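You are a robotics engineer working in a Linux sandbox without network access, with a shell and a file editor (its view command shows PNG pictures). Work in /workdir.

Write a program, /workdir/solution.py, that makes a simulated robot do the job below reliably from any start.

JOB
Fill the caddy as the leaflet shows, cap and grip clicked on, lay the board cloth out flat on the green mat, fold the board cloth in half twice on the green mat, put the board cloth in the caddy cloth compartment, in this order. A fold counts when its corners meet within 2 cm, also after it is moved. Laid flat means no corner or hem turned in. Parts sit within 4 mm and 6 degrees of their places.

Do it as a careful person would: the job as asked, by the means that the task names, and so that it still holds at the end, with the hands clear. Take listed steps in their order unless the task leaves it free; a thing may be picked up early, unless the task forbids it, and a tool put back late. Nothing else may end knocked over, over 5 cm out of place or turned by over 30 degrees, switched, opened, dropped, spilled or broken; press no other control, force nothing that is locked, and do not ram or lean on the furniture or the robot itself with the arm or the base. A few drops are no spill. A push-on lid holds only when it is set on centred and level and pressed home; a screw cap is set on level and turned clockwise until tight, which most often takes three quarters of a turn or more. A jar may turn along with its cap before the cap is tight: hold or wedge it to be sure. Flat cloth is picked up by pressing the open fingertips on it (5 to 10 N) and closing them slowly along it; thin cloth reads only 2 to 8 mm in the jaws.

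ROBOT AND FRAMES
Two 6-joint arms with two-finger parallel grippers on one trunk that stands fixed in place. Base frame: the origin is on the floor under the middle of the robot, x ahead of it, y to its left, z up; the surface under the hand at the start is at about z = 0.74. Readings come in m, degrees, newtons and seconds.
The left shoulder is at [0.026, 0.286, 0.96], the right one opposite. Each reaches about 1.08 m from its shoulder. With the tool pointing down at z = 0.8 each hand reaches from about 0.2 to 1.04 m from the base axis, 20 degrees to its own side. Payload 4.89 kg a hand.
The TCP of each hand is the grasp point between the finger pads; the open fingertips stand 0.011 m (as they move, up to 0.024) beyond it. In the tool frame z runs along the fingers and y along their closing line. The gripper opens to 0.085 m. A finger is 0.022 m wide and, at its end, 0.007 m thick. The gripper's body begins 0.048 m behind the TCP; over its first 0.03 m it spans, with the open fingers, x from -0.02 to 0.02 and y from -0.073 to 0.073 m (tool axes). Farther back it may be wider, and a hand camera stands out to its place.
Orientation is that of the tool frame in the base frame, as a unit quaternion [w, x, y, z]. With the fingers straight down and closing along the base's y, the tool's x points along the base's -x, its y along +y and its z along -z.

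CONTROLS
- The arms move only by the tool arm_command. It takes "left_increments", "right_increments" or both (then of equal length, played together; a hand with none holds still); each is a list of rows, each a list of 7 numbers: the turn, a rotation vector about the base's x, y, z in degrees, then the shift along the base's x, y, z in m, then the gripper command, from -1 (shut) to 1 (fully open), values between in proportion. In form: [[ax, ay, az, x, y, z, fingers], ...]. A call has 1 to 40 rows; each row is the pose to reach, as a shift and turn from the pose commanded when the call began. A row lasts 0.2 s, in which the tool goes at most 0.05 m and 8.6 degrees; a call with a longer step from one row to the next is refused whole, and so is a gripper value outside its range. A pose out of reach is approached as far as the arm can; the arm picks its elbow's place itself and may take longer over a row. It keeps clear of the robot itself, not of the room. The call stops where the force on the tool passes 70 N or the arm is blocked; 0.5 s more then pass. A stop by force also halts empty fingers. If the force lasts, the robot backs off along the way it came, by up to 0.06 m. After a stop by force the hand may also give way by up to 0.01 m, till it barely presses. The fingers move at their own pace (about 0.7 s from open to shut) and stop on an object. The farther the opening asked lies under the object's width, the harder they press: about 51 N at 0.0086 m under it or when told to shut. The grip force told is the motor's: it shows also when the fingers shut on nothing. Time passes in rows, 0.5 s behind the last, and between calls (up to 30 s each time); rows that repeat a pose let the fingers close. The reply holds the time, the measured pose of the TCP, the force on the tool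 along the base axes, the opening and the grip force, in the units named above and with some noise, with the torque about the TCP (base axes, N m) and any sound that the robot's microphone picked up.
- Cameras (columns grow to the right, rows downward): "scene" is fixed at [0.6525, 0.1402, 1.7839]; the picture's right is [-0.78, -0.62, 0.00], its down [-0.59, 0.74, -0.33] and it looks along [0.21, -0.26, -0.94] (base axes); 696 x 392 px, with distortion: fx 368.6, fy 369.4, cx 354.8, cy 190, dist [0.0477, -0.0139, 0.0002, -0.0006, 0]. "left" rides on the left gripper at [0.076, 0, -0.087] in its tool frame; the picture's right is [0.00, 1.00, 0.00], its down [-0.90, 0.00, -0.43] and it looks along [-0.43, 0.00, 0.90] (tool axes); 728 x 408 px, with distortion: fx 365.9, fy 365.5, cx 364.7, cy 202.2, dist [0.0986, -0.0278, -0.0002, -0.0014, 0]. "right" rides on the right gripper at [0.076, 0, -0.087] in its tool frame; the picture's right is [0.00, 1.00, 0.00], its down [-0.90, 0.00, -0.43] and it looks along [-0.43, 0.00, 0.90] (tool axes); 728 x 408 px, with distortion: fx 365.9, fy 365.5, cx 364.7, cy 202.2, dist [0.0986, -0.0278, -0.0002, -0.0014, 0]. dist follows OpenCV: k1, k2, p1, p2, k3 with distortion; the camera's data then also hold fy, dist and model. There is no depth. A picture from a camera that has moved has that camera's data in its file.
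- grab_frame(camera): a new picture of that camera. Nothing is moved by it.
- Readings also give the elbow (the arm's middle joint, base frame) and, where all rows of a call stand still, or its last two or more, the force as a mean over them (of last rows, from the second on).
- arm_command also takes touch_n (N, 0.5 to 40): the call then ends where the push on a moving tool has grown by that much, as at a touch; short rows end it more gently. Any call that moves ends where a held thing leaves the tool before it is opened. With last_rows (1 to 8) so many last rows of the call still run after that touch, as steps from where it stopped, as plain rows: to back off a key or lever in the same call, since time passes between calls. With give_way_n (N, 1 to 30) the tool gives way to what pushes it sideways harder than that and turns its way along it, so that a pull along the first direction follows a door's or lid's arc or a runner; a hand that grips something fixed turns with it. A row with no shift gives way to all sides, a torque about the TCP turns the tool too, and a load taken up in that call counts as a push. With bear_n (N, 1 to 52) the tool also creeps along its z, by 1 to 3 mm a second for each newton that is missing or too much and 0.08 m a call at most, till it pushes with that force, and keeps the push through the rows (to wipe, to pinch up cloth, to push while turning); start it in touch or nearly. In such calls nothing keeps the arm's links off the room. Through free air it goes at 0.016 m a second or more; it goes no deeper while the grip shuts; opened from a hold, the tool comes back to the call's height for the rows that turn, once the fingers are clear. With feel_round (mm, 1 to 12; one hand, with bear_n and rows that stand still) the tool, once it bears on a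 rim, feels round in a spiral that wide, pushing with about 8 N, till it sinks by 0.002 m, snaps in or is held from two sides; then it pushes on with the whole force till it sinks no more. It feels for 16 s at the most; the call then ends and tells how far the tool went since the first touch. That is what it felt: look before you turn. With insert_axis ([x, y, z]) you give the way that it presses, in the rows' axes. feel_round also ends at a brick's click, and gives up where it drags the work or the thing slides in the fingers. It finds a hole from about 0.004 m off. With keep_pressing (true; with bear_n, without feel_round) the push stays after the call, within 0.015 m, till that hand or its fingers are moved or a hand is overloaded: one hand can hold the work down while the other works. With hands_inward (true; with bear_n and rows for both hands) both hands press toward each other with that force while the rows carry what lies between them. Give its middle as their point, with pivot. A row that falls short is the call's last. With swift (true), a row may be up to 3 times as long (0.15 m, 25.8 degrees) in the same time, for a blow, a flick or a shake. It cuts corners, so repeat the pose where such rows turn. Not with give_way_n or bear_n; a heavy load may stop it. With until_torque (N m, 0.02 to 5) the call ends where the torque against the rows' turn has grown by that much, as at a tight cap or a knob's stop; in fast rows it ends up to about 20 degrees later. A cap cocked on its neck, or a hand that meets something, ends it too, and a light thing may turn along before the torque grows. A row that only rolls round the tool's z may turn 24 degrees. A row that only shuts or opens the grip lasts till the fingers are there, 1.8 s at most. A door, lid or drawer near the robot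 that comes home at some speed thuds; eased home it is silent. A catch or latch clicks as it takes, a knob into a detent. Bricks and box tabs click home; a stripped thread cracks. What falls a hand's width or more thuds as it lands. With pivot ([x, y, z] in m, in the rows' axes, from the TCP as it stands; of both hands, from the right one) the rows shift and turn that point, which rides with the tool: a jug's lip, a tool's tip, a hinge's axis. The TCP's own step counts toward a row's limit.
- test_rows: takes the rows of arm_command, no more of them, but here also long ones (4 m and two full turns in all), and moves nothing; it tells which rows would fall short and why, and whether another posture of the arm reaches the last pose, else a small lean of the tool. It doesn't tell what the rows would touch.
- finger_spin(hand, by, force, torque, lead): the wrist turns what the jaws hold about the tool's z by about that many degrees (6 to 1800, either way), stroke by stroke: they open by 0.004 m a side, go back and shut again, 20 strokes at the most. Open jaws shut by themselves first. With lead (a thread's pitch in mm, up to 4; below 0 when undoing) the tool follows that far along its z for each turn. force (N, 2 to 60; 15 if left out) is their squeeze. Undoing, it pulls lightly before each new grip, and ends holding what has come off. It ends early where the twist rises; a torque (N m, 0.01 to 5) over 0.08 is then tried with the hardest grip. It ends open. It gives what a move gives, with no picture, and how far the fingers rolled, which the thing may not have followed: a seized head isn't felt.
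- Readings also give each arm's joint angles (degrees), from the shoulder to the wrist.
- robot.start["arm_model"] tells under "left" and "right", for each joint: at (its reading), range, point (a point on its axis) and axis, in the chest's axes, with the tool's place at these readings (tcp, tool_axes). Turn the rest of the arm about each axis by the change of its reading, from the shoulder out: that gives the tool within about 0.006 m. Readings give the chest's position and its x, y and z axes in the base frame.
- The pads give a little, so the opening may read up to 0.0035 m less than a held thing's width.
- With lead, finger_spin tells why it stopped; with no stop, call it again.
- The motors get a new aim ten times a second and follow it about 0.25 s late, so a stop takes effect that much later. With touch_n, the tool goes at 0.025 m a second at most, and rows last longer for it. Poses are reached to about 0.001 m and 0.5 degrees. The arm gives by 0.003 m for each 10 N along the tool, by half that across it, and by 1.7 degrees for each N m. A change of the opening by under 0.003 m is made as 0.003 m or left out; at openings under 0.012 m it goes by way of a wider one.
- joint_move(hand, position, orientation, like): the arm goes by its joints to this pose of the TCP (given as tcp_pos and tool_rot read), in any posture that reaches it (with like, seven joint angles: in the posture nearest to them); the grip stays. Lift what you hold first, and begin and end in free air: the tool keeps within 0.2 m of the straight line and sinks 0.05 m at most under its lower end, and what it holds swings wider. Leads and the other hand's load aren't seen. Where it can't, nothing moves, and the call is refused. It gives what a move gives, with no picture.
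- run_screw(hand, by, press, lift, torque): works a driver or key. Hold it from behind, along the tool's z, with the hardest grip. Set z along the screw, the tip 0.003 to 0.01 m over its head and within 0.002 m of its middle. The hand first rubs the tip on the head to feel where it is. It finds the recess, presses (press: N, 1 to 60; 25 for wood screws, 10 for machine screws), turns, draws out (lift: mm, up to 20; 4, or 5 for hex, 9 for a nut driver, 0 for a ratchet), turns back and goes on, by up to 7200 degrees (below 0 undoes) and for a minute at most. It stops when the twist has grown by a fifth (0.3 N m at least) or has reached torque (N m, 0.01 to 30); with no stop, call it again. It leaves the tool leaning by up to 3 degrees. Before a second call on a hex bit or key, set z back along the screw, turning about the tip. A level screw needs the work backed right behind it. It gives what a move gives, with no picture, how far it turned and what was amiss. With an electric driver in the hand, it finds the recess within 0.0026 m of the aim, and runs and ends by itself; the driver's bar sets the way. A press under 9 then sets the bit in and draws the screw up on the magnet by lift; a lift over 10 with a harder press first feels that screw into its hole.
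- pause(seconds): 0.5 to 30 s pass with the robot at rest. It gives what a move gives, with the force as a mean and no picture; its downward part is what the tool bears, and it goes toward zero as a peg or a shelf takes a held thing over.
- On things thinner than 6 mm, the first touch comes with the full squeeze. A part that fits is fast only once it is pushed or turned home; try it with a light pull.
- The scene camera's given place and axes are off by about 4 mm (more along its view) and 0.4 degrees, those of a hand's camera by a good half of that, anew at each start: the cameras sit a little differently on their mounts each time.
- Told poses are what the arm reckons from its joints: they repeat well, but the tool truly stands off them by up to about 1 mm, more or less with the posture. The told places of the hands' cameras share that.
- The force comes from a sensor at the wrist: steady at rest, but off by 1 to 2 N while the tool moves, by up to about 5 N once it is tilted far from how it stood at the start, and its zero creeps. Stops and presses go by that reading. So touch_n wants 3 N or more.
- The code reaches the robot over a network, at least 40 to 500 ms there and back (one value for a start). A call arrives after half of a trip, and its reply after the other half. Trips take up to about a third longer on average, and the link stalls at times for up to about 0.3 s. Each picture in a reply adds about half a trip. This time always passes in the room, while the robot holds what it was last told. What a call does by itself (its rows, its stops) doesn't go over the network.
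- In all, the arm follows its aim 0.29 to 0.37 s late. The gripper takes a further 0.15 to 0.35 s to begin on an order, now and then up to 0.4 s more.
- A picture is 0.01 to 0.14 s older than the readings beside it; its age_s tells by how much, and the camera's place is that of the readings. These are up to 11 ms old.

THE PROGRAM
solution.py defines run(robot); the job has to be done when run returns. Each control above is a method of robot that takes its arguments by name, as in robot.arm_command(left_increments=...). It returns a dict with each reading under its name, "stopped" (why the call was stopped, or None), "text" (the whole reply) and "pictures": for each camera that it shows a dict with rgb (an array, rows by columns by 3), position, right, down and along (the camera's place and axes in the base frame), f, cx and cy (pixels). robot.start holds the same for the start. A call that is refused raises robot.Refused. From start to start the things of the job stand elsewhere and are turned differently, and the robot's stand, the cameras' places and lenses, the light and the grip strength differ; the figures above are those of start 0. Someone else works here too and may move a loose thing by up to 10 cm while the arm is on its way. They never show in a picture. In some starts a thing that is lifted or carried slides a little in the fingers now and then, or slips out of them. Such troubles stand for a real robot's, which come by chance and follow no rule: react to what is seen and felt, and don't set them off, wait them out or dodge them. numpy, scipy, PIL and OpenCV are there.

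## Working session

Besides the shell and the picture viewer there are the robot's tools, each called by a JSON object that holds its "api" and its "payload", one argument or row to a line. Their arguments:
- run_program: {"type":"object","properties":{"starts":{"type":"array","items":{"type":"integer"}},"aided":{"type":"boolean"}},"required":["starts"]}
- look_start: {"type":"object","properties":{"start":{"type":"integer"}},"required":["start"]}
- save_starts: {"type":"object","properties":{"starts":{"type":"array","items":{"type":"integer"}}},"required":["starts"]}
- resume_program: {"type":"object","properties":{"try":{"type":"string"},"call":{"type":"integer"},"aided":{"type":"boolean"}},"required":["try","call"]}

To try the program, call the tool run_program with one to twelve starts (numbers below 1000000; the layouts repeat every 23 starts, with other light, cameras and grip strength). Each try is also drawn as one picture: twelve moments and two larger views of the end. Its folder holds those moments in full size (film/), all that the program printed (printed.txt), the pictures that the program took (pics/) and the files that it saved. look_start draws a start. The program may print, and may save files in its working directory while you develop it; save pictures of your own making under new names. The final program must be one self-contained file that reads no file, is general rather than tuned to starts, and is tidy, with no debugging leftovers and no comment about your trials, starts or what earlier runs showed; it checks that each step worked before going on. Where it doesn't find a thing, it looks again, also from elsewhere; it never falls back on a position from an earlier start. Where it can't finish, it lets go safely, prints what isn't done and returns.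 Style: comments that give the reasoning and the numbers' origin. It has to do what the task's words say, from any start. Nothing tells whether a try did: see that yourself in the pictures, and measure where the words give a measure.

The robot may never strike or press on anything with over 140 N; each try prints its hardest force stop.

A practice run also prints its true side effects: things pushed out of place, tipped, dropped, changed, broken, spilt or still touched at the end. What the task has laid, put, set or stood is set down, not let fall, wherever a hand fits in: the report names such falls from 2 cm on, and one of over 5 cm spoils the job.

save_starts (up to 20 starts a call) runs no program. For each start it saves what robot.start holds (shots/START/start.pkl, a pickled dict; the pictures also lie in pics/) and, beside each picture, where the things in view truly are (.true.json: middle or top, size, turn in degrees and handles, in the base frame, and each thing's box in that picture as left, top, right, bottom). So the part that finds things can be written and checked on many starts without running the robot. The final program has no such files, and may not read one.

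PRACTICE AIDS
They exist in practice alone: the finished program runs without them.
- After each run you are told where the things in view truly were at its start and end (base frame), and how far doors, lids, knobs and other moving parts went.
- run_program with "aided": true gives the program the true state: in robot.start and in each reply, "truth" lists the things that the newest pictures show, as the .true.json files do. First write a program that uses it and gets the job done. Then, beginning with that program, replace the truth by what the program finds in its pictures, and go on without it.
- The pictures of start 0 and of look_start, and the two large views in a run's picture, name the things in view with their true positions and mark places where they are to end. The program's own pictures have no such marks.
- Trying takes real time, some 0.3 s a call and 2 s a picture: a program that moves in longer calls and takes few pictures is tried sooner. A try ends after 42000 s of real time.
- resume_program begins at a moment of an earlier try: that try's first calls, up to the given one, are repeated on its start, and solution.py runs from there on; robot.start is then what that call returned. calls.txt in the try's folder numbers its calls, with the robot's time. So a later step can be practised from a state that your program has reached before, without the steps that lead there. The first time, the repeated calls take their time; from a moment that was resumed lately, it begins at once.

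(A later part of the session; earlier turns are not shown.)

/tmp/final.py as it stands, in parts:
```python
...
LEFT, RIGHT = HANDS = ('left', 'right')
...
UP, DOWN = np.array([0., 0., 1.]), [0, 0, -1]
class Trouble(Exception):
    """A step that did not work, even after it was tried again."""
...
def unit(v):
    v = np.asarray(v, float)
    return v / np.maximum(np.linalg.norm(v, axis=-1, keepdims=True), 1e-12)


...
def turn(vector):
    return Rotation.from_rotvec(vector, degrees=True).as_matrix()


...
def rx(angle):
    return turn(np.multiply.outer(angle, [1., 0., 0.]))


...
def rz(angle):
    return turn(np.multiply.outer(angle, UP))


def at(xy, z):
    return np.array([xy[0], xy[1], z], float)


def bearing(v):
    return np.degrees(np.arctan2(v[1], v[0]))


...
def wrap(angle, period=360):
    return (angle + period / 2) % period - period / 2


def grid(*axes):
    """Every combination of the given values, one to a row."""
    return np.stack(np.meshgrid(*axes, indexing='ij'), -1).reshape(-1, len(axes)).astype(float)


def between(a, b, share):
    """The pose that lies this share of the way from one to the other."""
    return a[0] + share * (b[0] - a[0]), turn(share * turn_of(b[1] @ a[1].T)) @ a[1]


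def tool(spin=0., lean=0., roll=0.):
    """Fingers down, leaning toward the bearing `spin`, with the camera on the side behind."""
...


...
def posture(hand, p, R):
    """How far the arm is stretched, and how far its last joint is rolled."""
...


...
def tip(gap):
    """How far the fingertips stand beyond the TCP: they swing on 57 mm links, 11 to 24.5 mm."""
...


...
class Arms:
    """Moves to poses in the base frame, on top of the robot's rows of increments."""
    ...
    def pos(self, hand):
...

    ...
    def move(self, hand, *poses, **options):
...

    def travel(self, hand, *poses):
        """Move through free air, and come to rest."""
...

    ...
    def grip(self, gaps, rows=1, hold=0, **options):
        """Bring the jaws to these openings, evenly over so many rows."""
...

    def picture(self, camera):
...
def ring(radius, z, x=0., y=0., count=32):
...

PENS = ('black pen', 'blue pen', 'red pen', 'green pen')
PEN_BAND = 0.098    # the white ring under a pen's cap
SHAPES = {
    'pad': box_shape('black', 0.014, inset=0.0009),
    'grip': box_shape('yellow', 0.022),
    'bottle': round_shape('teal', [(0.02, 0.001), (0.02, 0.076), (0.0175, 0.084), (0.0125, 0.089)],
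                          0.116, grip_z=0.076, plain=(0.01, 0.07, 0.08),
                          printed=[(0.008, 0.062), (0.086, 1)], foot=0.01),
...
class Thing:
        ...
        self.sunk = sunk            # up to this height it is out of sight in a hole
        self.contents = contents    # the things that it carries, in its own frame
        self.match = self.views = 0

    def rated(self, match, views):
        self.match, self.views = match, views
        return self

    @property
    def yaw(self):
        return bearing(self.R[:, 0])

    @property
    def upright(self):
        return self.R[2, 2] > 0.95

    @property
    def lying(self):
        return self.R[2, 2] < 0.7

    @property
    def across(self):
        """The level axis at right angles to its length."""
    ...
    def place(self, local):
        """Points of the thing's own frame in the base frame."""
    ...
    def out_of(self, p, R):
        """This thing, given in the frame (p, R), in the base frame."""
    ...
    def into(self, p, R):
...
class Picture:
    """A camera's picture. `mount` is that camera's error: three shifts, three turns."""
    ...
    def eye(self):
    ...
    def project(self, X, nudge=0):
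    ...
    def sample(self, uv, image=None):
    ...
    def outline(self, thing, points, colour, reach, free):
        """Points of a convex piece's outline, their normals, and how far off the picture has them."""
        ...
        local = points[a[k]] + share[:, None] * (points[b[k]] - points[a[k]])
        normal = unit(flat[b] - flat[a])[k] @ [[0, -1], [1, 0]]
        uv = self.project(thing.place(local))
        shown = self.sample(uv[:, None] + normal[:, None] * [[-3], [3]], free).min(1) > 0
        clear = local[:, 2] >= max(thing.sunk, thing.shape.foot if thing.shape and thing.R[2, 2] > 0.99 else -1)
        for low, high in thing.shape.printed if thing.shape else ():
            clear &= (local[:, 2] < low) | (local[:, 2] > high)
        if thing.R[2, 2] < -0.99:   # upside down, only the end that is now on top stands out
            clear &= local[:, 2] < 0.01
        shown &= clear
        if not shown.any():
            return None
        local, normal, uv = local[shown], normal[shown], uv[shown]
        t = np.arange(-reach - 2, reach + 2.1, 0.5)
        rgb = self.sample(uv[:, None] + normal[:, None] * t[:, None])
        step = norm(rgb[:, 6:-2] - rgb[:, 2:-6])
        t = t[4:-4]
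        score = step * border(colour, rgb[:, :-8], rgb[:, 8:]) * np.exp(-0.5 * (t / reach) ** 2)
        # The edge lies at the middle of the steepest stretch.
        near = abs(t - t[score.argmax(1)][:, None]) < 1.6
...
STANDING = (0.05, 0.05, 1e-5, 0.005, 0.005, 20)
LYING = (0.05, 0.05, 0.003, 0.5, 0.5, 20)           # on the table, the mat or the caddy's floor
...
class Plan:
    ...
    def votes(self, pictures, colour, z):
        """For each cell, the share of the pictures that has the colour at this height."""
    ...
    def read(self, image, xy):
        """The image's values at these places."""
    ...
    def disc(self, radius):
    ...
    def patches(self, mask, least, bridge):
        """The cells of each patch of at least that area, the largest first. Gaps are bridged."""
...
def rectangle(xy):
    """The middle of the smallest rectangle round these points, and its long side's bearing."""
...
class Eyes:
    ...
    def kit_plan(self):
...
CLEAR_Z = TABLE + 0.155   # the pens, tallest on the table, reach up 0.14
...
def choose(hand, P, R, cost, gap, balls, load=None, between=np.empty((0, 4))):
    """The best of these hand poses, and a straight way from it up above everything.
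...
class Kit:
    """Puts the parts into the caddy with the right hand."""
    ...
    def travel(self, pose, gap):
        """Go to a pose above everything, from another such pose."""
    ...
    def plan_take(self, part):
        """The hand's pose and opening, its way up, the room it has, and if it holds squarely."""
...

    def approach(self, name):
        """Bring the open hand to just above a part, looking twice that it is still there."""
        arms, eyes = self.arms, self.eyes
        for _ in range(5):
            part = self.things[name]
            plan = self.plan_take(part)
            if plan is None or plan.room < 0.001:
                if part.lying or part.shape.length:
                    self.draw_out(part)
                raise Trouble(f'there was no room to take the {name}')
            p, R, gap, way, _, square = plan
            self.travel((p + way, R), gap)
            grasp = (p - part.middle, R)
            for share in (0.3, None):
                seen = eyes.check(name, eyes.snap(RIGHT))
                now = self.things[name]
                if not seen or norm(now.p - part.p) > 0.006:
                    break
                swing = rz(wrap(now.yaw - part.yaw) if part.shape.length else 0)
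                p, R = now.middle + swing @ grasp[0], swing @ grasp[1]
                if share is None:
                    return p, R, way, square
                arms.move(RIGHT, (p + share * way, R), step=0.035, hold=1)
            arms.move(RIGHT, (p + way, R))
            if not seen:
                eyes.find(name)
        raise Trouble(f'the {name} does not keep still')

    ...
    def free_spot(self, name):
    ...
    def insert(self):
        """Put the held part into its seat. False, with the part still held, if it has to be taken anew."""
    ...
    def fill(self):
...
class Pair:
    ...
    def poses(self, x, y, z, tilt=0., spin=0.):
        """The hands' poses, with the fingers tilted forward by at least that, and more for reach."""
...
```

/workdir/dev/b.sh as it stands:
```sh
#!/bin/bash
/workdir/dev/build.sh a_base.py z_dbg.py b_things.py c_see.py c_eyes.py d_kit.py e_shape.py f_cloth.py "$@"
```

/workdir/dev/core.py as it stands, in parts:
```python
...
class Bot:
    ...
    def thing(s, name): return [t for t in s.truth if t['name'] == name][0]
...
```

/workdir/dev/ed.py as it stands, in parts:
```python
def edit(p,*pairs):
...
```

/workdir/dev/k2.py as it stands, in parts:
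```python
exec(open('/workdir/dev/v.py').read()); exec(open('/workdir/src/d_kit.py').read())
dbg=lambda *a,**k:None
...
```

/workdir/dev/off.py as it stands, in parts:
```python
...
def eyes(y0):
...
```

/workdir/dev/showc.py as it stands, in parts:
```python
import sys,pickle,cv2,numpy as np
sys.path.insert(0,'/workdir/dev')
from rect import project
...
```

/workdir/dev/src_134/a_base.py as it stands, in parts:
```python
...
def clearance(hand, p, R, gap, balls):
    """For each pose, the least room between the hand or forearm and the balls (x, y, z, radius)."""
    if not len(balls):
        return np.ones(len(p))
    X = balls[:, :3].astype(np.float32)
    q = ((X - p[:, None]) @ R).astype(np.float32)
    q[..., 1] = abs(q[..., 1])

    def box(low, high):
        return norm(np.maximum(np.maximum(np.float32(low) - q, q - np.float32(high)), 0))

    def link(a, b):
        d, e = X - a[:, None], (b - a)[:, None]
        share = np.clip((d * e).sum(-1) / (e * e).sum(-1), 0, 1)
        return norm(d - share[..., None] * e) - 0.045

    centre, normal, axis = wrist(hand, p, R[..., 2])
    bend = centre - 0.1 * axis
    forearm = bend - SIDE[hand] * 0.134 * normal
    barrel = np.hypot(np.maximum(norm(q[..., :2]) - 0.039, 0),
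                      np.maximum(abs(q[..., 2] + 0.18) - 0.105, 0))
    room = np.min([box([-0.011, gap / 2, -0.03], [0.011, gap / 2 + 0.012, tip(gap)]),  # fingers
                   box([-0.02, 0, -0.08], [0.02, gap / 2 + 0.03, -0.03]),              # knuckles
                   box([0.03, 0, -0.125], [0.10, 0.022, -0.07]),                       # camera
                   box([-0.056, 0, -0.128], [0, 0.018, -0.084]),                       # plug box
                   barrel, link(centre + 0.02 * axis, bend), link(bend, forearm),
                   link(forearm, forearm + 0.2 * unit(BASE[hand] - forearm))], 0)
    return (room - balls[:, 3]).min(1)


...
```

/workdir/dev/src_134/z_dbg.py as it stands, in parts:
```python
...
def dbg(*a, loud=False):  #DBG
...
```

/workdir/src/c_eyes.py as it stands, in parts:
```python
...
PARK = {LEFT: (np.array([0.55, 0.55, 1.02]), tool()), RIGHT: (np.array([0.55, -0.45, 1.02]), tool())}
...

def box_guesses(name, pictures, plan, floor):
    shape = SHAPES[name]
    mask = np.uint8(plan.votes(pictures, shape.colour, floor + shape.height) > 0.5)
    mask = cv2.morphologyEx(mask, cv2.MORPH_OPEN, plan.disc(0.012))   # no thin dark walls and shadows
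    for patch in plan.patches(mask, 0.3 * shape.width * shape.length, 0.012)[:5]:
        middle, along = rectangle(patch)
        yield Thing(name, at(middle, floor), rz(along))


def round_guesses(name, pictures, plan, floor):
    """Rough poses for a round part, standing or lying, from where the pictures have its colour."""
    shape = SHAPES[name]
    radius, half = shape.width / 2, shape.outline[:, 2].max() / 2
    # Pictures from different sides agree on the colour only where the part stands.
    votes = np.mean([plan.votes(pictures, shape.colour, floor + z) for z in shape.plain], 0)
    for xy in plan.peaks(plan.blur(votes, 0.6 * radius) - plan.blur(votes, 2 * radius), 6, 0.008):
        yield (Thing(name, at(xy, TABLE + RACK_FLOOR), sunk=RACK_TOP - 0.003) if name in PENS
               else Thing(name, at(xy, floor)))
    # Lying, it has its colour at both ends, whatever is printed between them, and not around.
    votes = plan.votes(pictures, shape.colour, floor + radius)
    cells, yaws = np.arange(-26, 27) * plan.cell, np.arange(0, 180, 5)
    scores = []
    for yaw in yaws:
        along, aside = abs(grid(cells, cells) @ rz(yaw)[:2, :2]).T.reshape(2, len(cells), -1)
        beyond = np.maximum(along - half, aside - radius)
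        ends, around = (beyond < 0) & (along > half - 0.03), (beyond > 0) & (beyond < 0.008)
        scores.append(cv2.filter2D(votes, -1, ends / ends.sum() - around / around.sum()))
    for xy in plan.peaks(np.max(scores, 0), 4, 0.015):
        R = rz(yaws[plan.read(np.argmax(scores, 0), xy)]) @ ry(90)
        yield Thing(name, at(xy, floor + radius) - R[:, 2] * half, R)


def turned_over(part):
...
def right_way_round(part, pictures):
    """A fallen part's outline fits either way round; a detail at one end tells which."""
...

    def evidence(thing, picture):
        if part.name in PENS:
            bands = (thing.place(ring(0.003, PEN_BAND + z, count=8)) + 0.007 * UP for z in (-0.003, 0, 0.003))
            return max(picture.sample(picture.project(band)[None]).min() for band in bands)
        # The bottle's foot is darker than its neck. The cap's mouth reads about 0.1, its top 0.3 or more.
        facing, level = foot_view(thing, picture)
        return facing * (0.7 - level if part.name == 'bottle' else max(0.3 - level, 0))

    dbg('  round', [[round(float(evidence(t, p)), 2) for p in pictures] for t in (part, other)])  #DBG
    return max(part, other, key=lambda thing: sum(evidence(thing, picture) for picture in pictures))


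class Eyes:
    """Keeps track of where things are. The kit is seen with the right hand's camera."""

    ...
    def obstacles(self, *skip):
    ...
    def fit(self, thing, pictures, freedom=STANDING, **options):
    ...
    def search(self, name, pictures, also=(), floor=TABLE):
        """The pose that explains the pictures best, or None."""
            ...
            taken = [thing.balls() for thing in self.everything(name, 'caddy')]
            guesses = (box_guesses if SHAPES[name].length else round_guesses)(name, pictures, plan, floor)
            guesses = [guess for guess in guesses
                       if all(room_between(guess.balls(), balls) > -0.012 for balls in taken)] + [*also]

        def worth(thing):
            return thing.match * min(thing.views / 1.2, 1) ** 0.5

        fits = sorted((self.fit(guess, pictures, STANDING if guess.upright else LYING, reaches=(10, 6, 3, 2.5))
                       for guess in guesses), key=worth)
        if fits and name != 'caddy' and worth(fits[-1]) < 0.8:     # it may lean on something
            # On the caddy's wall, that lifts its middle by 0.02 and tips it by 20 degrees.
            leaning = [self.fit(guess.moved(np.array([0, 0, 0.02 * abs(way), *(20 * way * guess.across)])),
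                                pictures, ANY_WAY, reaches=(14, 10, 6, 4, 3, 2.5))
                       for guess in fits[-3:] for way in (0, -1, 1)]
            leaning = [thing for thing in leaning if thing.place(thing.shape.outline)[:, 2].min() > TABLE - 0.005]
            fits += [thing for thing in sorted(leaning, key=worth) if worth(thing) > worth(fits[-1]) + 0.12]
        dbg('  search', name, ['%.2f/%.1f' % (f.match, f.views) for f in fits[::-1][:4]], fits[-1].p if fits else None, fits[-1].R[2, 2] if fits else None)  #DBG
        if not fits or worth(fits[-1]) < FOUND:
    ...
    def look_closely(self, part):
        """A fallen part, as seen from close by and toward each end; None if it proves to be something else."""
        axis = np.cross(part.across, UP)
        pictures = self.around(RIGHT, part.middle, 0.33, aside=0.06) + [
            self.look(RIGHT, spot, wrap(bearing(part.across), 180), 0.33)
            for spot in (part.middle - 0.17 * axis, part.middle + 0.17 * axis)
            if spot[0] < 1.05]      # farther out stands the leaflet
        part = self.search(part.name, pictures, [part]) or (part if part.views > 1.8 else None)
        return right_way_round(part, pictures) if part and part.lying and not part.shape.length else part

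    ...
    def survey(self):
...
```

```bash
cd /workdir; cat > /tmp/e.py <<'E'
import sys; sys.path.insert(0,'/workdir/dev')
from ed import *
between('c_eyes.py','def box_guesses(','def round_guesses(','''def box_guesses(name, pictures, plan, floor, stance=np.eye(3)):
    shape = SHAPES[name]
    length, width, height = np.ptp(shape.outline @ stance.T, axis=0)
    mask = np.uint8(plan.votes(pictures, shape.colour, floor + height) > 0.5)
    mask = cv2.morphologyEx(mask, cv2.MORPH_OPEN, plan.disc(width / 4))   # no thin dark walls and shadows
    for patch in plan.patches(mask, 0.3 * width * length, 0.012)[:5]:
        middle, along = rectangle(patch)
        R = rz(along) @ stance
        yield Thing(name, at(middle, floor + height / 2) - R[:, 2] * shape.height / 2, R)


''')
between('c_eyes.py','''    def evidence(thing, picture):''','''        # The bottle's foot''','''    def evidence(thing, picture):
        def level_at(*spots):
            return picture.sample(picture.project(thing.place(spots))[None]).mean()

        if part.name in PENS:
            bands = (thing.place(ring(0.003, PEN_BAND + z, count=8)) + 0.007 * UP for z in (-0.003, 0, 0.003))
            return max(picture.sample(picture.project(band)[None]).min() for band in bands)
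        if part.name == 'pad':      # on the edge that is up, the felt is lighter than its carrier
            edge = thing.R[2, :2].round() * [thing.shape.length / 2, thing.shape.width / 2]
            return level_at(at(edge, 0.0035)) - level_at(at(edge, 0.0105))
        if part.name == 'grip':     # its underside has two holes, a fifth darker at least than what is between
            facing = max(unit(thing.p - picture.eye) @ thing.R[:, 2] - 0.25, 0)
            return facing * (0.8 * level_at([0, 0, 0]) - level_at([-0.03, 0, 0], [0.03, 0, 0]))
''')
between('c_eyes.py','''        fits = sorted((self.fit(guess, pictures, STANDING if''','''        if fits and name != 'caddy' and worth''','''        def fitted(guess):
            return self.fit(guess, pictures, STANDING if guess.upright else LYING, reaches=(10, 6, 3, 2.5))

        fits = sorted(map(fitted, guesses), key=worth)
        if name in ('pad', 'grip') and max(map(worth, fits), default=0) < 0.8:     # it may stand on edge or on end
            fits = sorted(fits + [fitted(guess) for stance in rx(90) @ rz([0, 90])
                                  for guess in box_guesses(name, pictures, plan, floor, stance)], key=worth)
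''')
edit('c_eyes.py',('''        axis = np.cross(part.across, UP)
''','''        axis = unit(at(part.R[:, 2], 0))
'''),('''wrap(bearing(part.across), 180), 0.33)''','''wrap(bearing(axis) + 90, 180), 0.33)'''))
edit('d_kit.py',('''    def approach(self, name):''','''    def tip_over(self, part):
        """Take a box that stands on edge or on end by its faces, and let it sink onto its underside."""
        arms, shape, balls = self.arms, part.shape, self.eyes.obstacles(part.name)
        under, gap = -unit(at(part.R[:, 2], 0)), shape.height + 0.022
        flip, lean = grid([0, 180], range(-30, 31, 10)).T
        R = tool(bearing(under) + 90 + flip, lean)
        P = at(part.middle, part.place(shape.outline)[:, 2].max() - 0.014) - tip(shape.height) * R[:, :, 2]
        found = choose(RIGHT, P, R, abs(lean), gap, balls, between=part.balls())
        if not found or found[2] < 0:
            return
        p, R, way = P[found[0]], R[found[0]], found[1]
        held = part.into(p, R)
        # From 25 degrees on it would topple; at 50 its middle has 0.012 left to sink.
        leaning = rz(np.arange(0, 360, 15)) @ turn(50 * np.cross(UP, under)) @ R
        spot = self.free_spot(part.name) - held.out_of(0, leaning[0]).place(shape.outline)[:, 2].min() * UP
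        P = np.tile(spot, (len(leaning), 1))
        found = choose(RIGHT, P, leaning, 100 * posture(RIGHT, P, leaning)[0], gap, balls, held)
        if not found or found[2] < 0:
            return
        leaning, above = leaning[found[0]], spot + found[1]
        dbg('TIP OVER', under, spot, leaning[:, 2], loud=True)  #DBG
        self.travel((p + way, R), gap)
        arms.move(RIGHT, (p + 0.025 * unit(way), R), step=0.03)
        if arms.move(RIGHT, (p, R), touch_n=6):
            arms.grip({RIGHT: shape.height - 0.007}, rows=2, hold=2)
            arms.move(RIGHT, (p + way, R), (above, leaning), (spot + 0.025 * UP, leaning), step=0.03, hold=1)
            arms.move(RIGHT, (spot - 0.006 * UP, leaning), touch_n=3)
            arms.grip({RIGHT: gap}, hold=1)
            back = arms.pos(RIGHT) - 0.04 * leaning[:, 2]
            arms.move(RIGHT, (back, None), (at(back, CLEAR_Z + 0.04), None), step=0.015)
            self.things[part.name] = held.out_of(spot, leaning)

    def approach(self, name):'''),
('''            plan = self.plan_take(part)
            if plan is None or plan.room < 0.001:
''','''            if part.shape.length and abs(part.R[2, 2]) < 0.3:
                self.tip_over(part)
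                raise Trouble(f'the {name} had landed on its edge')
            plan = self.plan_take(part)
            if plan is None or plan.room < 0.001:
'''))
E
python3 /tmp/e.py; python3 dev/final.py /tmp/final.py; cat > /tmp/w2.py <<'E'
import pickle,glob,sys,cv2,numpy as np,importlib.util
spec=importlib.util.spec_from_file_location('S','/tmp/final.py'); S=importlib.util.module_from_spec(spec); spec.loader.exec_module(S)
np.set_printoptions(precision=3,suppress=True)
def load(f):
    d=pickle.load(open(f,'rb')); d['rgb']=cv2.imread(f[:-3]+'png')[:,:,::-1]
    st=d['state']; R=S.Rotation.from_quat(np.roll(st['right_tool_rot'],-1)).as_matrix()
    return S.Picture(d,np.zeros(6),(np.array(st['right_tcp_pos']),R,st['right_finger_gap'])),d
for s,n in [('134_start332','grip'),('134_start339','grip'),('134_start340','pad'),('134_start341','pad'),('134_start331','grip'),('135_start342','grip')]:
    fs=sorted(glob.glob(f'runs/{s}/v*.pkl'))
    ps=[load(f) for f in fs[-9:]]
    e=S.Eyes(None)
    tr=[t for _,d in ps for t in d['truth']]
    m=[t for t in tr if 'mat' in t['name']]
    c=[t for t in tr if t['name'].endswith('caddy')][0]
    print(s,[(t['centre'],t['yaw'],t['tilt']) for t in tr if t['name'].endswith(n)][:1])
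    e.mat=S.Thing('mat',m[0].get('centre',m[0].get('top')) if m else [0.85,0.15,0.74])
    e.things['caddy']=S.Thing('caddy',[*c['centre'][:2],0.741],S.rz(c['yaw']))
    for part in (ps[:3],ps[3:]):
        pics=[p for p,_ in part]
        f=e.search(n,pics)
        print('  ',n,f and (f.middle,round(f.match,2),round(f.views,1),f.R[:,2].round(2)))
        if f and f.lying: print('     ', S.right_way_round(f,pics).R[:,2], S.right_way_round(S.turned_over(f),pics).R[:,2])
E
python3 /tmp/w2.py
```

```text
unused globals ['run']
unused methods []
unused attrs set()
2481 lines; long: []
134_start332 [([0.729, -0.455, 0.763], -5.0, 90)]
   grip (array([ 0.73 , -0.455,  0.765]), np.float64(0.93), np.float64(3.0), array([-0.09, -1.  , -0.02]))
      [-0.089 -0.996 -0.017] [0.089 0.996 0.017]
   grip (array([ 0.729, -0.457,  0.758]), np.float64(0.9), np.float64(2.0), array([-0.09, -1.  ,  0.01]))
      [ 0.089  0.996 -0.007] [ 0.09   0.996 -0.005]
134_start339 [([0.758, -0.607, 0.763], 136.0, 90)]
   grip (array([ 0.758, -0.607,  0.77 ]), np.float64(0.89), np.float64(3.0), array([-0.69, -0.72,  0.02]))
      [-0.689 -0.725  0.021] [ 0.689  0.725 -0.021]
   grip (array([ 0.759, -0.61 ,  0.761]), np.float64(0.82), np.float64(1.6), array([-0.69, -0.72,  0.01]))
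      [-0.689 -0.725  0.006] [-0.691 -0.723  0.005]
134_start340 [([0.738, -0.287, 0.763], 93.0, 90)]
   pad None
   pad (array([ 0.75 , -0.285,  0.774]), np.float64(0.68), np.float64(3.2), array([ 0.97, -0.07,  0.23]))
      [-0.971  0.073 -0.227] [-0.972  0.069 -0.226]
134_start341 [([0.906, -0.541, 0.794], -170.0, 90)]
   pad None
   pad (array([ 0.906, -0.54 ,  0.794]), np.float64(0.73), np.float64(1.8), array([0.99, 0.16, 0.02]))
      [0.986 0.165 0.017] [0.991 0.132 0.025]
134_start331 [([1.006, -0.31, 0.763], 92.0, 90)]
   grip (array([ 1.003, -0.312,  0.764]), np.float64(0.94), np.float64(3.0), array([-1.  , -0.04, -0.  ]))
      [-0.999 -0.037 -0.002] [-0.999 -0.035 -0.005]
   grip (array([ 1.002, -0.312,  0.764]), np.float64(0.8), np.float64(6.0), array([-1.  , -0.03, -0.01]))
      [-0.999 -0.03  -0.013] [-0.999 -0.03  -0.018]
135_start342 [([0.804, -0.36, 0.763], 161.0, 90)]
   grip (array([ 0.807, -0.361,  0.763]), np.float64(0.98), np.float64(0.5), array([-0.31, -0.95, -0.  ]))
      [0.336 0.942 0.001] [0.315 0.949 0.   ]
   grip (array([ 0.805, -0.362,  0.765]), np.float64(0.93), np.float64(6.0), array([-0.34, -0.94, -0.02]))
      [-0.336 -0.942 -0.016] [0.336 0.942 0.016]
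```

```bash
cd /workdir; cat > /tmp/w4.py <<'E'
import pickle,glob,sys,cv2,re,numpy as np,importlib.util
spec=importlib.util.spec_from_file_location('S','/tmp/final.py'); S=importlib.util.module_from_spec(spec); spec.loader.exec_module(S)
np.set_printoptions(precision=3,suppress=True)
def load(f,m):
    d=pickle.load(open(f,'rb')); d['rgb']=cv2.imread(f[:-3]+'png')[:,:,::-1]
    st=d['state']; R=S.Rotation.from_quat(np.roll(st['right_tool_rot'],-1)).as_matrix()
    return S.Picture(d,m,(np.array(st['right_tcp_pos']),R,st['right_finger_gap'])),d
tiles=[]
for s,n,groups in [('134_start340','pad',[(23,25),(34,39)]),('134_start341','pad',[(15,17),(18,23)])]:
    mount=np.array(re.search(r'calibrated.*\[(.*)\]',open(f'runs/{s}/log.txt').read())[1].split(),float)
    fs=sorted(glob.glob(f'runs/{s}/v*.pkl')); print(len(fs))
    for a,b in groups:
        ps=[load(f,mount) for f in fs[a-1:b]]; pics=[p for p,_ in ps]
        e=S.Eyes(None); e.mat=S.Thing('mat',[0.835,0.108,0.74])
        print(s,a,b,[(t['centre'],t['yaw']) for _,d in ps for t in d['truth'] if t['name'].endswith(n)][:1])
        for st in S.rx(90)@S.rz([0,90]):
            for g in S.box_guesses(n,pics,e.kit_plan(),0.74,st):
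                f=e.fit(g,pics,S.LYING,reaches=(10,6,3,2.5))
                print('   ',g.middle,g.R[:,2],'->',f.middle,f.R[:,2],round(f.match,2),round(f.views,1))
        for z in (0.763,0.787,0.849):
            tiles.append(cv2.resize(np.uint8(e.kit_plan().votes(pics,'black',z)*255),None,fx=1.4,fy=1.4))
cv2.imwrite('dev/a.png',np.vstack([np.hstack(tiles[k:k+3]) for k in range(0,len(tiles),3)]))
E
python3 /tmp/w4.py; grep -n "search\|pic\|found" runs/134_start340/log.txt | sed -n 18,50p | cut -c1-140
```

```text
39
134_start340 23 25 [([0.738, -0.287, 0.763], 93.0)]
    [ 1.12  -0.207  0.763] [ 0. -1.  0.] -> [ 1.137 -0.201  0.764] [-0.12  -0.993  0.   ] 0.11 1.3
    [ 0.606 -0.144  0.763] [ 0.952 -0.305  0.   ] -> [ 0.593 -0.15   0.764] [ 0.901 -0.433  0.   ] 0.29 1.0
    [ 0.746 -0.283  0.763] [-0.999 -0.048  0.   ] -> [ 0.742 -0.287  0.762] [-0.999 -0.054 -0.001] 0.48 2.0
    [ 0.773 -0.036  0.763] [-0.378 -0.926  0.   ] -> [ 0.783 -0.026  0.753] [-0.39  -0.921  0.001] 0.39 2.0
    [ 1.097 -0.099  0.763] [ 0.962 -0.275  0.   ] -> [ 1.105 -0.089  0.764] [ 0.962 -0.273 -0.001] 0.27 1.1
    [ 0.63  -0.168  0.794] [-1. -0.  0.] -> [ 0.608 -0.167  0.795] [-0.995 -0.098 -0.   ] 0.19 1.0
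    [ 1.065 -0.199  0.794] [ 0. -1.  0.] -> [ 1.061 -0.19   0.794] [-0.009 -1.    -0.   ] 0.05 1.5
    [ 1.054 -0.124  0.794] [ 0.974 -0.225  0.   ] -> [ 1.059 -0.125  0.795] [ 0.997 -0.079  0.   ] 0.09 1.2
    [ 0.828 -0.237  0.794] [ 0. -1.  0.] -> [ 0.838 -0.236  0.795] [ 0.067 -0.998  0.   ] 0.27 2.0
    [ 0.728 -0.061  0.794] [ 0.707 -0.707  0.   ] -> [ 0.736 -0.069  0.794] [ 0.836 -0.548 -0.   ] 0.04 1.6
134_start340 34 39 [([0.738, -0.287, 0.763], 93.0)]
    [ 1.098 -0.203  0.763] [ 0. -1.  0.] -> [ 1.119 -0.221  0.763] [ 0.195 -0.981  0.001] 0.22 2.0
    [ 0.753 -0.283  0.763] [ 1. -0.  0.] -> [ 0.752 -0.281  0.759] [ 1.     0.006 -0.011] 0.54 3.4
    [ 0.655 -0.07   0.763] [ 0.958 -0.287  0.   ] -> [ 0.642 -0.069  0.75 ] [ 0.924 -0.382  0.001] 0.37 2.4
    [ 0.597 -0.047  0.763] [ 1. -0.  0.] -> [ 0.599 -0.043  0.763] [ 0.998 -0.06   0.   ] 0.07 2.1
    [ 0.597 -0.197  0.763] [ 1. -0.  0.] -> [ 0.596 -0.205  0.763] [ 0.999  0.052 -0.   ] 0.1 2.3
    [ 0.646 -0.172  0.794] [ 0.991 -0.132  0.   ] -> [ 0.645 -0.174  0.794] [ 0.999 -0.053 -0.   ] 0.07 1.8
    [ 1.051 -0.203  0.794] [ 0. -1.  0.] -> [ 1.056 -0.204  0.795] [ 0.123 -0.992 -0.   ] 0.04 2.1
    [ 0.614 -0.287  0.794] [ 0.607 -0.794  0.   ] -> [ 0.575 -0.278  0.795] [ 1.    -0.007  0.   ] 0.18 1.6
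    [ 0.623 -0.046  0.794] [ 1. -0.  0.] -> [ 0.62  -0.046  0.794] [ 0.999 -0.037  0.   ] 0.04 1.5
    [ 0.777 -0.29   0.794] [ 0.999 -0.042  0.   ] -> [ 0.777 -0.287  0.795] [0.999 0.049 0.   ] 0.13 3.0
23
134_start341 15 17 [([0.906, -0.541, 0.794], -170.0)]
    [ 1.063 -0.194  0.763] [ 0.447 -0.894  0.   ] -> [ 1.063 -0.194  0.763] [ 0.447 -0.894  0.   ] 0.0 1.8
    [ 0.909 -0.546  0.763] [-0.992 -0.124  0.   ] -> [ 0.915 -0.575  0.763] [-0.985 -0.171 -0.   ] 0.47 1.0
    [ 0.851 -0.265  0.763] [ 0.243 -0.97   0.   ] -> [ 0.85  -0.262  0.764] [ 0.179 -0.984  0.   ] 0.32 0.7
    [ 1.181 -0.179  0.794] [ 0.981 -0.196  0.   ] -> [ 1.184 -0.182  0.794] [ 0.98  -0.199 -0.   ] 0.01 1.4
    [ 1.021 -0.237  0.794] [ 0.342 -0.94   0.   ] -> [ 1.016 -0.236  0.794] [ 0.502 -0.865  0.   ] 0.09 1.7
    [ 0.865 -0.292  0.794] [ 0.759 -0.651  0.   ] -> [ 0.869 -0.292  0.794] [ 0.18  -0.984 -0.   ] 0.28 1.0
    [ 0.907 -0.539  0.794] [-0.99  -0.141  0.   ] -> [ 0.906 -0.541  0.794] [-0.986 -0.167  0.   ] 0.49 1.0
    [ 0.947 -0.429  0.794] [ 0. -1.  0.] -> [ 0.94  -0.426  0.795] [ 0.191 -0.982 -0.001] 0.23 2.1
134_start341 18 23 [([0.906, -0.541, 0.794], -170.0)]
    [ 0.737 -0.063  0.763] [-0.987 -0.158  0.   ] -> [ 0.737 -0.063  0.763] [-0.987 -0.158  0.   ] 0.0 2.5
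    [ 1.038 -0.13   0.763] [-0.243 -0.97   0.   ] -> [ 1.056 -0.153  0.763] [ 0.012 -1.    -0.   ] 0.11 3.0
    [ 0.595 -0.047  0.763] [ 1. -0.  0.] -> [ 0.599 -0.039  0.763] [ 1.    0.03 -0.  ] 0.05 2.0
    [ 0.801 -0.14   0.763] [ 0.275 -0.962  0.   ] -> [ 0.795 -0.138  0.775] [ 0.181 -0.983 -0.012] 0.45 3.1
    [ 0.909 -0.532  0.763] [-0.99  -0.141  0.   ] -> [ 0.904 -0.509  0.764] [-0.988 -0.154 -0.003] 0.25 2.6
    [ 0.633 -0.188  0.794] [ 1. -0.  0.] -> [ 0.64  -0.18   0.795] [ 0.944 -0.331  0.001] 0.08 1.9
    [ 0.997 -0.128  0.794] [-0.659 -0.753  0.   ] -> [ 0.996 -0.114  0.794] [-0.708 -0.706 -0.   ] 0.04 2.1
    [ 0.623 -0.043  0.794] [ 1. -0.  0.] -> [ 0.622 -0.041  0.795] [0.983 0.186 0.   ] 0.22 1.6
    [ 0.618 -0.277  0.794] [-0.776 -0.631  0.   ] -> [ 0.616 -0.275  0.794] [-0.71  -0.704 -0.   ] 0.05 2.1
    [ 0.909 -0.524  0.794] [ 0.999 -0.05   0.   ] -> [ 0.907 -0.54   0.794] [0.997 0.081 0.007] 0.62 1.8
20:  search cap ['1.00/1.5', '0.71/1.4', '0.68/0.6', '0.35/1.4'] [ 1.0222 -0.413   0.74  ] 1.0000
21:  pic v011_right 49.5000
24:  pic v012_right 65.3000
28:  pic v013_right 69.5000
31:  pic v014_right 71.6000
38:  pic v015_right 89.7000
41:  pic v016_right 92.8000
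42:  pic v017_right 96.4000
43:  pic v018_right 100.1000
44:  search pad ['0.87/2.7', '0.06/1.5'] [ 0.7594 -0.2954  0.74  ] 1.0000
46:   found pad [ 0.7594 -0.2954  0.74  ] 1.0000
48:  pic v019_right 106.9000
51:  pic v020_right 108.8000
58:  pic v021_right 122.6000
61:  pic v022_right 125.7000
62:  pic v023_right 129.5000
63:  pic v024_right 133.2000
64:  search pad ['0.80/1.1', '0.80/1.0', '0.35/1.3', '0.08/2.1'] [ 1.0883 -0.1824  0.7668] 0.8936
65:  pic v025_right 136.4000
66:  pic v026_right 140.1000
67:  pic v027_right 143.7000
68:  search pad ['0.34/3.0', '0.21/3.0'] [ 1.0902 -0.1825  0.7639] 0.8936
70:   found pad [ 1.0883 -0.1824  0.7668] 0.8936
72:  pic v028_right 150.0000
74:  pic v029_right 151.9000
77:  pic v030_right 163.8000
80:  pic v031_right 167.5000
81:  pic v032_right 171.2000
82:  pic v033_right 174.8000
83:  search pad ['0.47/3.0', '0.40/3.0', '0.21/3.0', '0.07/0.2'] [ 1.1112 -0.1896  0.7892] 0.5070
84:  pic v034_right 179.6000
85:  pic v035_right 181.9000
86:  pic v036_right 184.3000
```

View /workdir/dev/a.png

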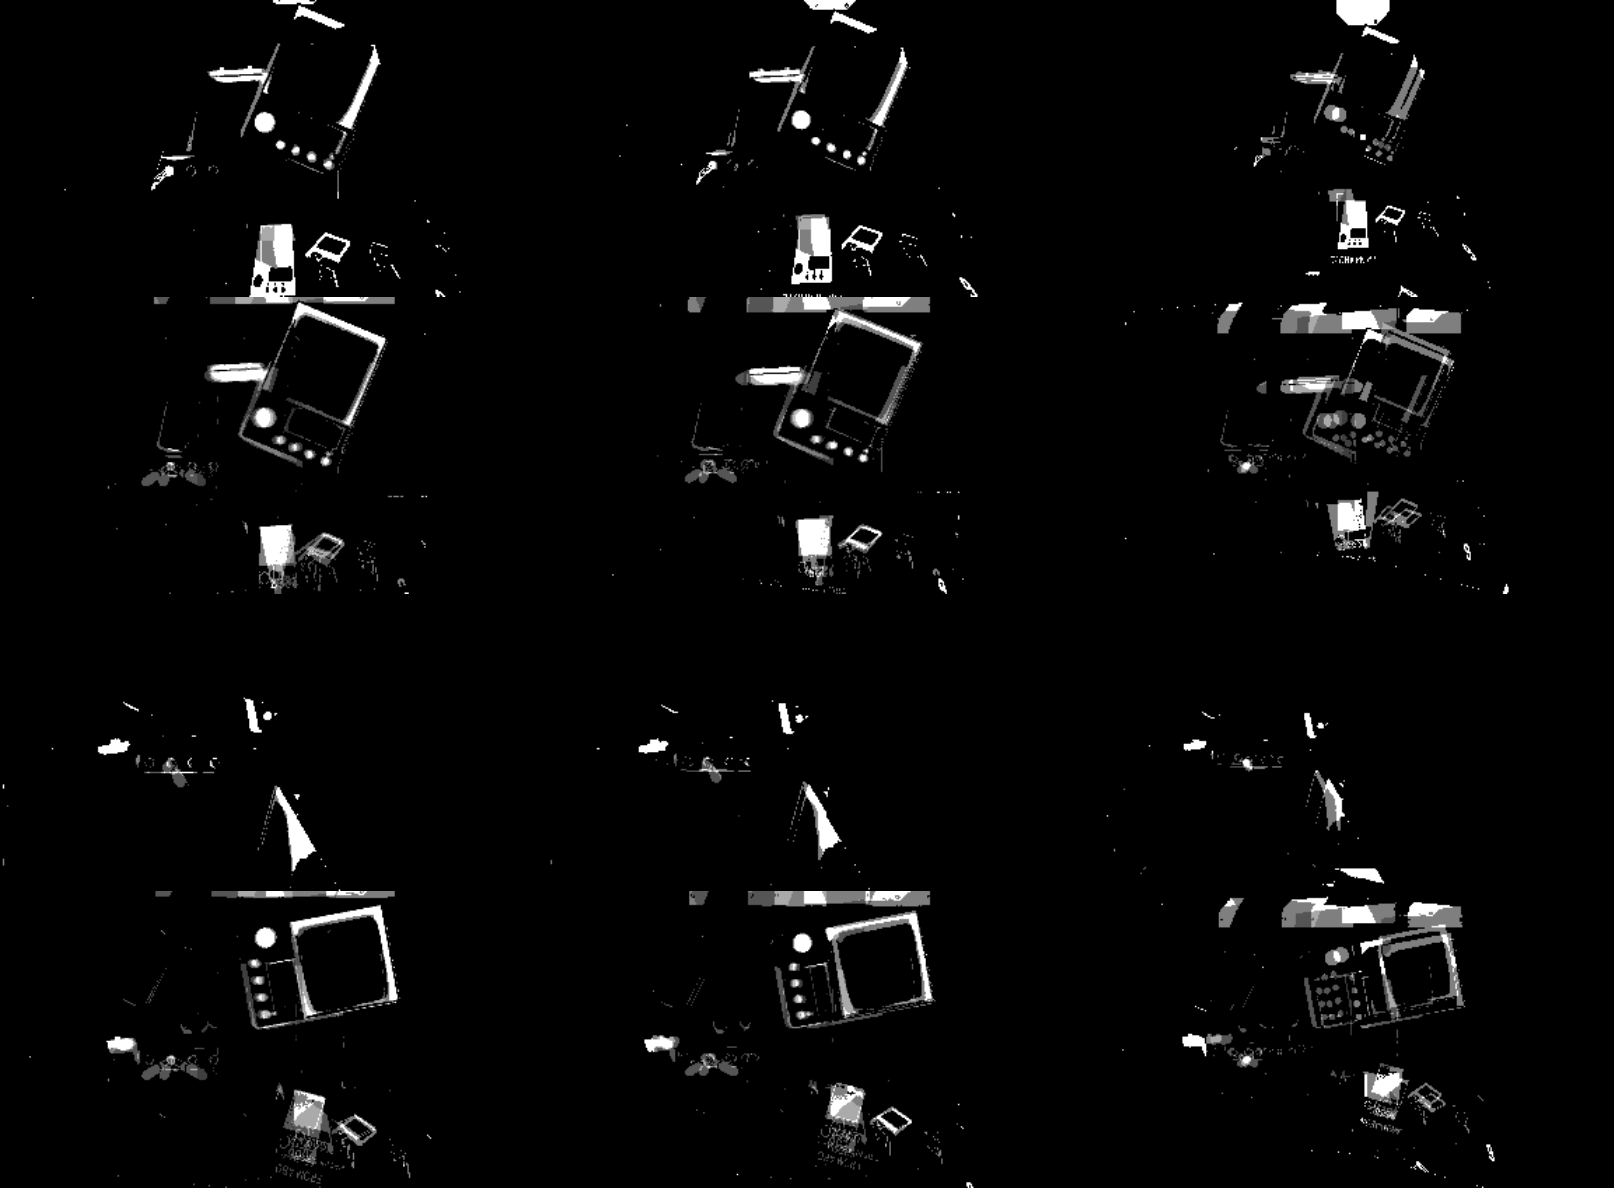

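```bash
cd /workdir; cat > /tmp/w5.py <<'E'
exec(open('/tmp/w4.py').read().split('tiles=[]')[0])
tiles=[]
for s,ks,mid,R in [('134_start340',[22,24,35,36,39],[0.742,-0.287,0.7635],S.rz(-87)@S.rx(90)),('134_start341',[15,18,19,23],[0.906,-0.541,0.7945],S.rz(99.6)@S.rx(90)@S.rz(90))]:
    mount=np.array(re.search(r'calibrated.*\[(.*)\]',open(f'runs/{s}/log.txt').read())[1].split(),float)
    fs=sorted(glob.glob(f'runs/{s}/v*.pkl'))
    pics=[load(fs[k-1],mount)[0] for k in ks]
    t=S.Thing('pad',np.array(mid)-R[:,2]*0.007,R)
    for u in (t,S.turned_over(t)):
        f=S.fit(u,pics,S.LYING); print(f.middle,f.R[:,2],f.match,f.views)
    t=S.fit(t,pics,S.LYING)
    for p in pics:
        o=p.outline(t,t.shape.outline,'black',2.5,p.free)
        c=p.project(t.middle)
        im=cv2.getRectSubPix(np.uint8(np.clip(p.rgb[:,:,::-1]*200,0,255)),(160,160),tuple(map(float,c)))
        im=cv2.resize(im,(480,480),interpolation=cv2.INTER_CUBIC)
        if o:
            for l,off in zip(o[0],o[2]):
                q=(p.project(t.place(l))-c+80)*3
                cv2.circle(im,tuple(map(int,q)),2,(0,0,255) if np.isnan(off) else (0,255,0) if abs(off)<2 else (0,255,255),-1)
        edge=t.R[2,:2].round()*[0.0545,0.0235]
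        print([p.sample(p.project(t.place([S.at(edge,z)]))[None]).mean().round(2) for z in (-0.003,0.001,0.0035,0.007,0.0105,0.013,0.017)])
        tiles.append(im)
cv2.imwrite('dev/a.png',np.vstack([np.hstack(tiles[k:k+3]) for k in range(0,len(tiles),3)]))
E
python3 /tmp/w5.py | sed 's/np.float32//g'
```

```text
[ 0.742 -0.287  0.763] [-0.999 -0.052 -0.006] 0.53125 4.641304347826087
[ 0.742 -0.287  0.764] [0.999 0.052 0.002] 0.5279642058165548 4.6521739130434785
[(0.41), (0.53), (0.48), (0.37), (0.37), (0.43), (0.83)]
[(0.45), (0.58), (0.48), (0.41), (0.42), (0.48), (0.91)]
[(0.37), (0.51), (0.42), (0.23), (0.23), (0.23), (0.22)]
[(0.41), (0.54), (0.51), (0.41), (0.4), (0.43), (0.89)]
[(0.39), (0.54), (0.45), (0.37), (0.37), (0.45), (0.92)]
[ 0.906 -0.54   0.794] [0.986 0.167 0.004] 0.5693069306930693 2.837578027465668
[ 0.907 -0.54   0.794] [-0.987 -0.157 -0.028] 0.6206896551724138 2.8488139825218477
[(0.34), (0.15), (0.21), (0.26), (0.26), (0.23), (0.49)]
[(0.27), (0.28), (0.34), (0.28), (0.27), (0.26), (0.49)]
[(0.0), (0.0), (0.0), (0.0), (0.0), (0.0), (0.0)]
[(0.0), (0.0), (0.0), (0.0), (0.0), (0.0), (0.0)]
```

View /workdir/dev/a.png

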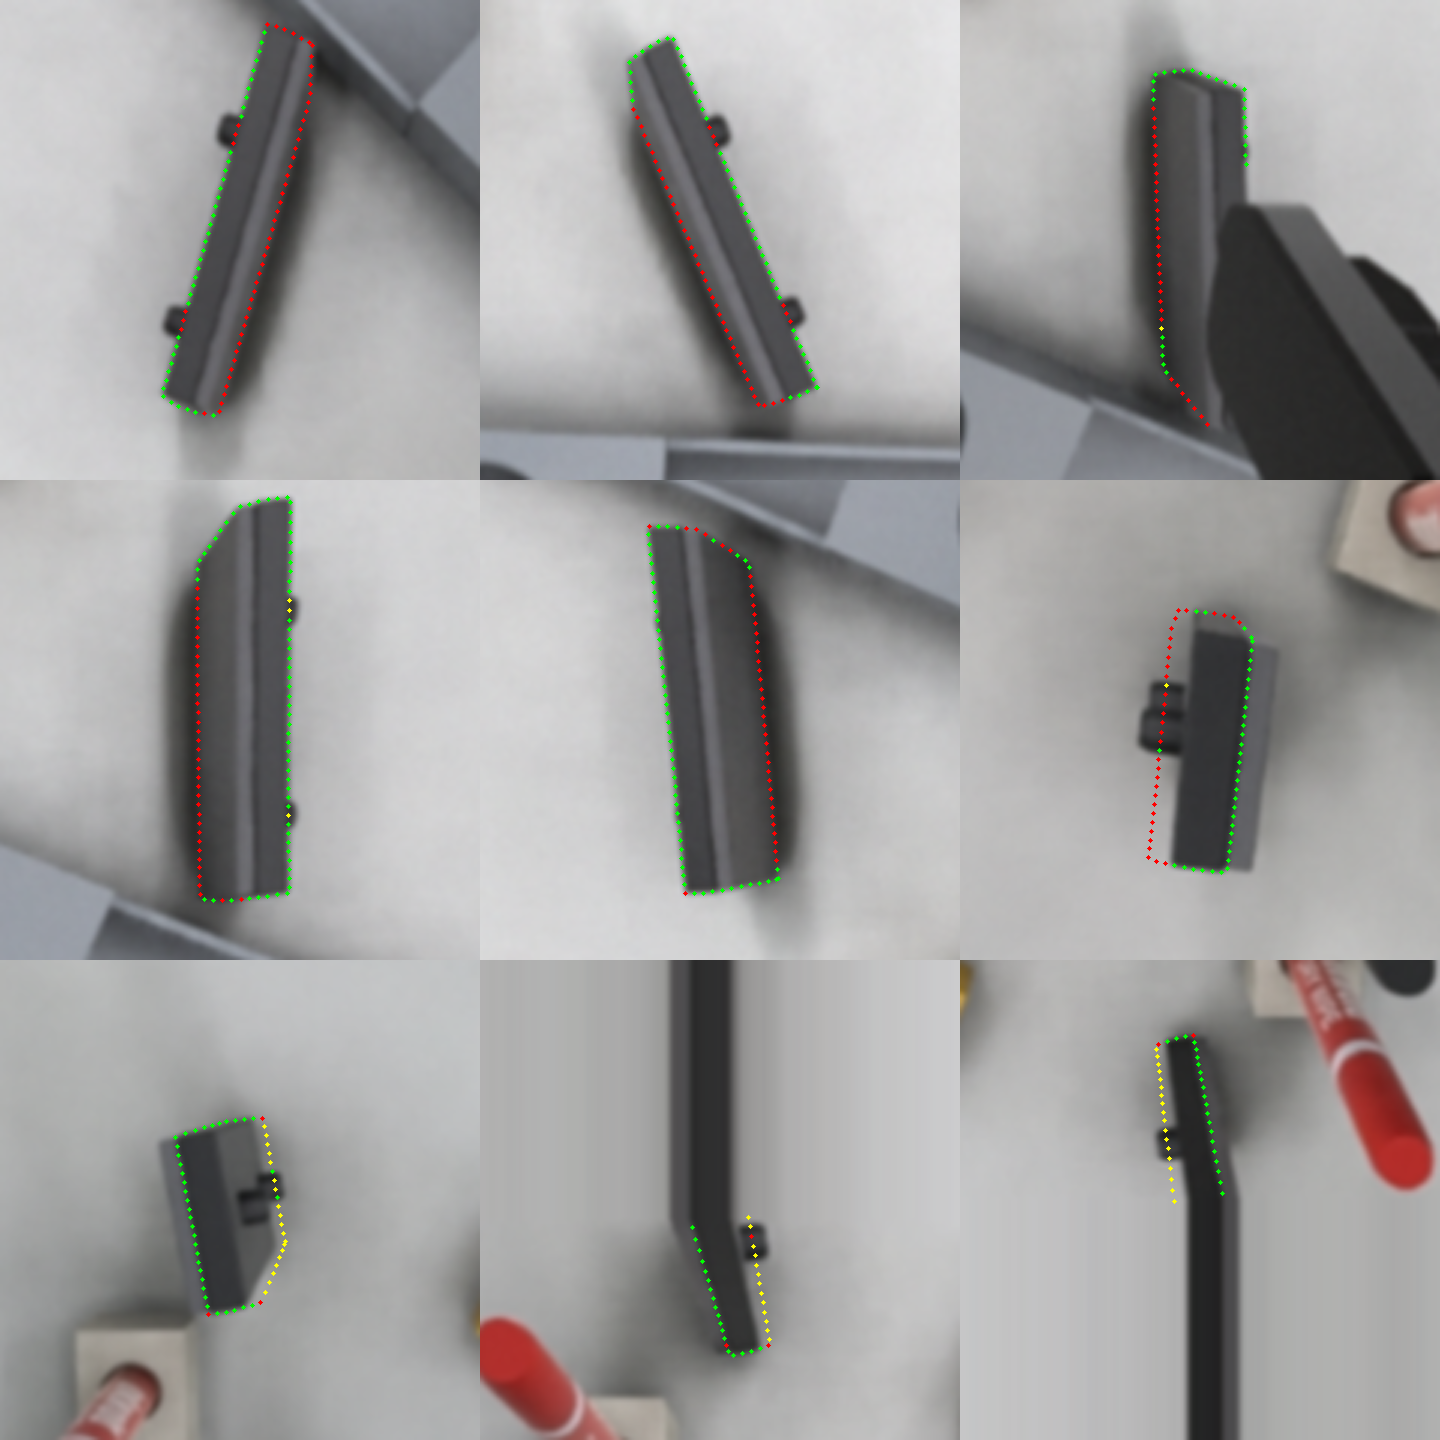

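```bash
cd /workdir; cat > /tmp/e.py <<'E'
import sys; sys.path.insert(0,'/workdir/dev')
from ed import *
edit('c_see.py',('''            clear &= local[:, 2] < 0.01
''','''            clear &= local[:, 2] < 0.01
        if thing.on_edge:           # its foot is in its own shadow
            clear &= local @ thing.R[2] > -0.015
'''))
edit('b_things.py',('''    @property
    def across(self):''','''    @property
    def on_edge(self):
        """Whether it is a box that stands on a long edge or on end."""
        return self.name in BOXES and abs(self.R[2, 2]) < 0.3

    @property
    def across(self):'''),('''PENS = ('black pen',''','''BOXES = ('pad', 'grip')
PENS = ('black pen','''))
between('c_eyes.py','''        if part.name == 'pad':      # on the edge''','''        if part.name == 'grip': ''','''        if part.name == 'pad':      # two dark pegs stand out from its top
            pegs = grid([-0.03, 0.03], [0], [0.016, 0.018, 0.02])
            return level_at(*(pegs + [0.012, 0.012, 0]), *(pegs - [0.012, 0.012, 0])) - level_at(*pegs)
''')
edit('c_eyes.py',("if name in ('pad', 'grip') and max","if name in BOXES and max"),
("if part and part.lying and not part.shape.length else part","if part and part.lying else part"))
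edit('d_kit.py',("if part.shape.length and abs(part.R[2, 2]) < 0.3:","if part.on_edge:"))
E
python3 /tmp/e.py; python3 dev/final.py /tmp/final.py; python3 /tmp/w2.py | sed -n 11,22p
cat > src/t_edge.py <<'E'
def run(robot):
    arms = Arms(robot); eyes = Eyes(arms); kit = Kit(arms, eyes)
    rng = np.random.default_rng(int(abs(np.sum(robot.start['pictures']['scene']['position'])) * 100000))
    todo = {'pad': 4, 'grip': 4}
    carry, tip_over = kit.carry, kit.tip_over
    def dropping(*poses, **options):
        name = eyes.load.name
        if todo.get(name, 0) > 0:
            todo[name] -= 1
            t = rng.uniform(0.6, 0.95); p = arms.pos(RIGHT)
            arms.move(RIGHT, (p + t * (poses[-1][0] - p), None))
            g = arms.gap[RIGHT]; arms.grip({RIGHT: g + 0.012}, hold=1); arms.grip({RIGHT: g}, hold=1)
            raise Slipped
        return carry(*poses, **options)
    def tipping(part):
        todo[part.name] = 0; tip_over(part)
    kit.carry, kit.tip_over = dropping, tipping
    fit0 = kit.fit
    def fit1(name):
        if name == 'bottle': raise Trouble('enough')
        return fit0(name)
    kit.fit = fit1
    try:
        eyes.survey(); kit.fill()
    except (Trouble, robot.Refused) as e:
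        dbg('TROUBLE', e, loud=True)
    arms.move(RIGHT, PARK[RIGHT])
E
dev/b.sh t_edge.py
```

```text
unused globals ['run']
unused methods []
unused attrs set()
2489 lines; long: []
134_start340 [([0.738, -0.287, 0.763], 93.0, 90)]
   pad None
   pad None
134_start341 [([0.906, -0.541, 0.794], -170.0, 90)]
   pad None
   pad (array([ 0.905, -0.542,  0.794]), np.float64(0.84), np.float64(1.4), array([0.99, 0.16, 0.  ]))
      [-0.987 -0.158 -0.003] [-0.987 -0.159 -0.001]
134_start331 [([1.006, -0.31, 0.763], 92.0, 90)]
   grip (array([ 1.003, -0.312,  0.764]), np.float64(0.93), np.float64(3.0), array([-1.  , -0.03,  0.  ]))
      [-1.    -0.031  0.001] [-1.    -0.031  0.001]
   grip (array([ 1.002, -0.312,  0.764]), np.float64(0.79), np.float64(6.0), array([-1.  , -0.03, -0.  ]))
      [-1.    -0.029 -0.   ] [-1.    -0.029 -0.   ]
2623 ../solution.py
```

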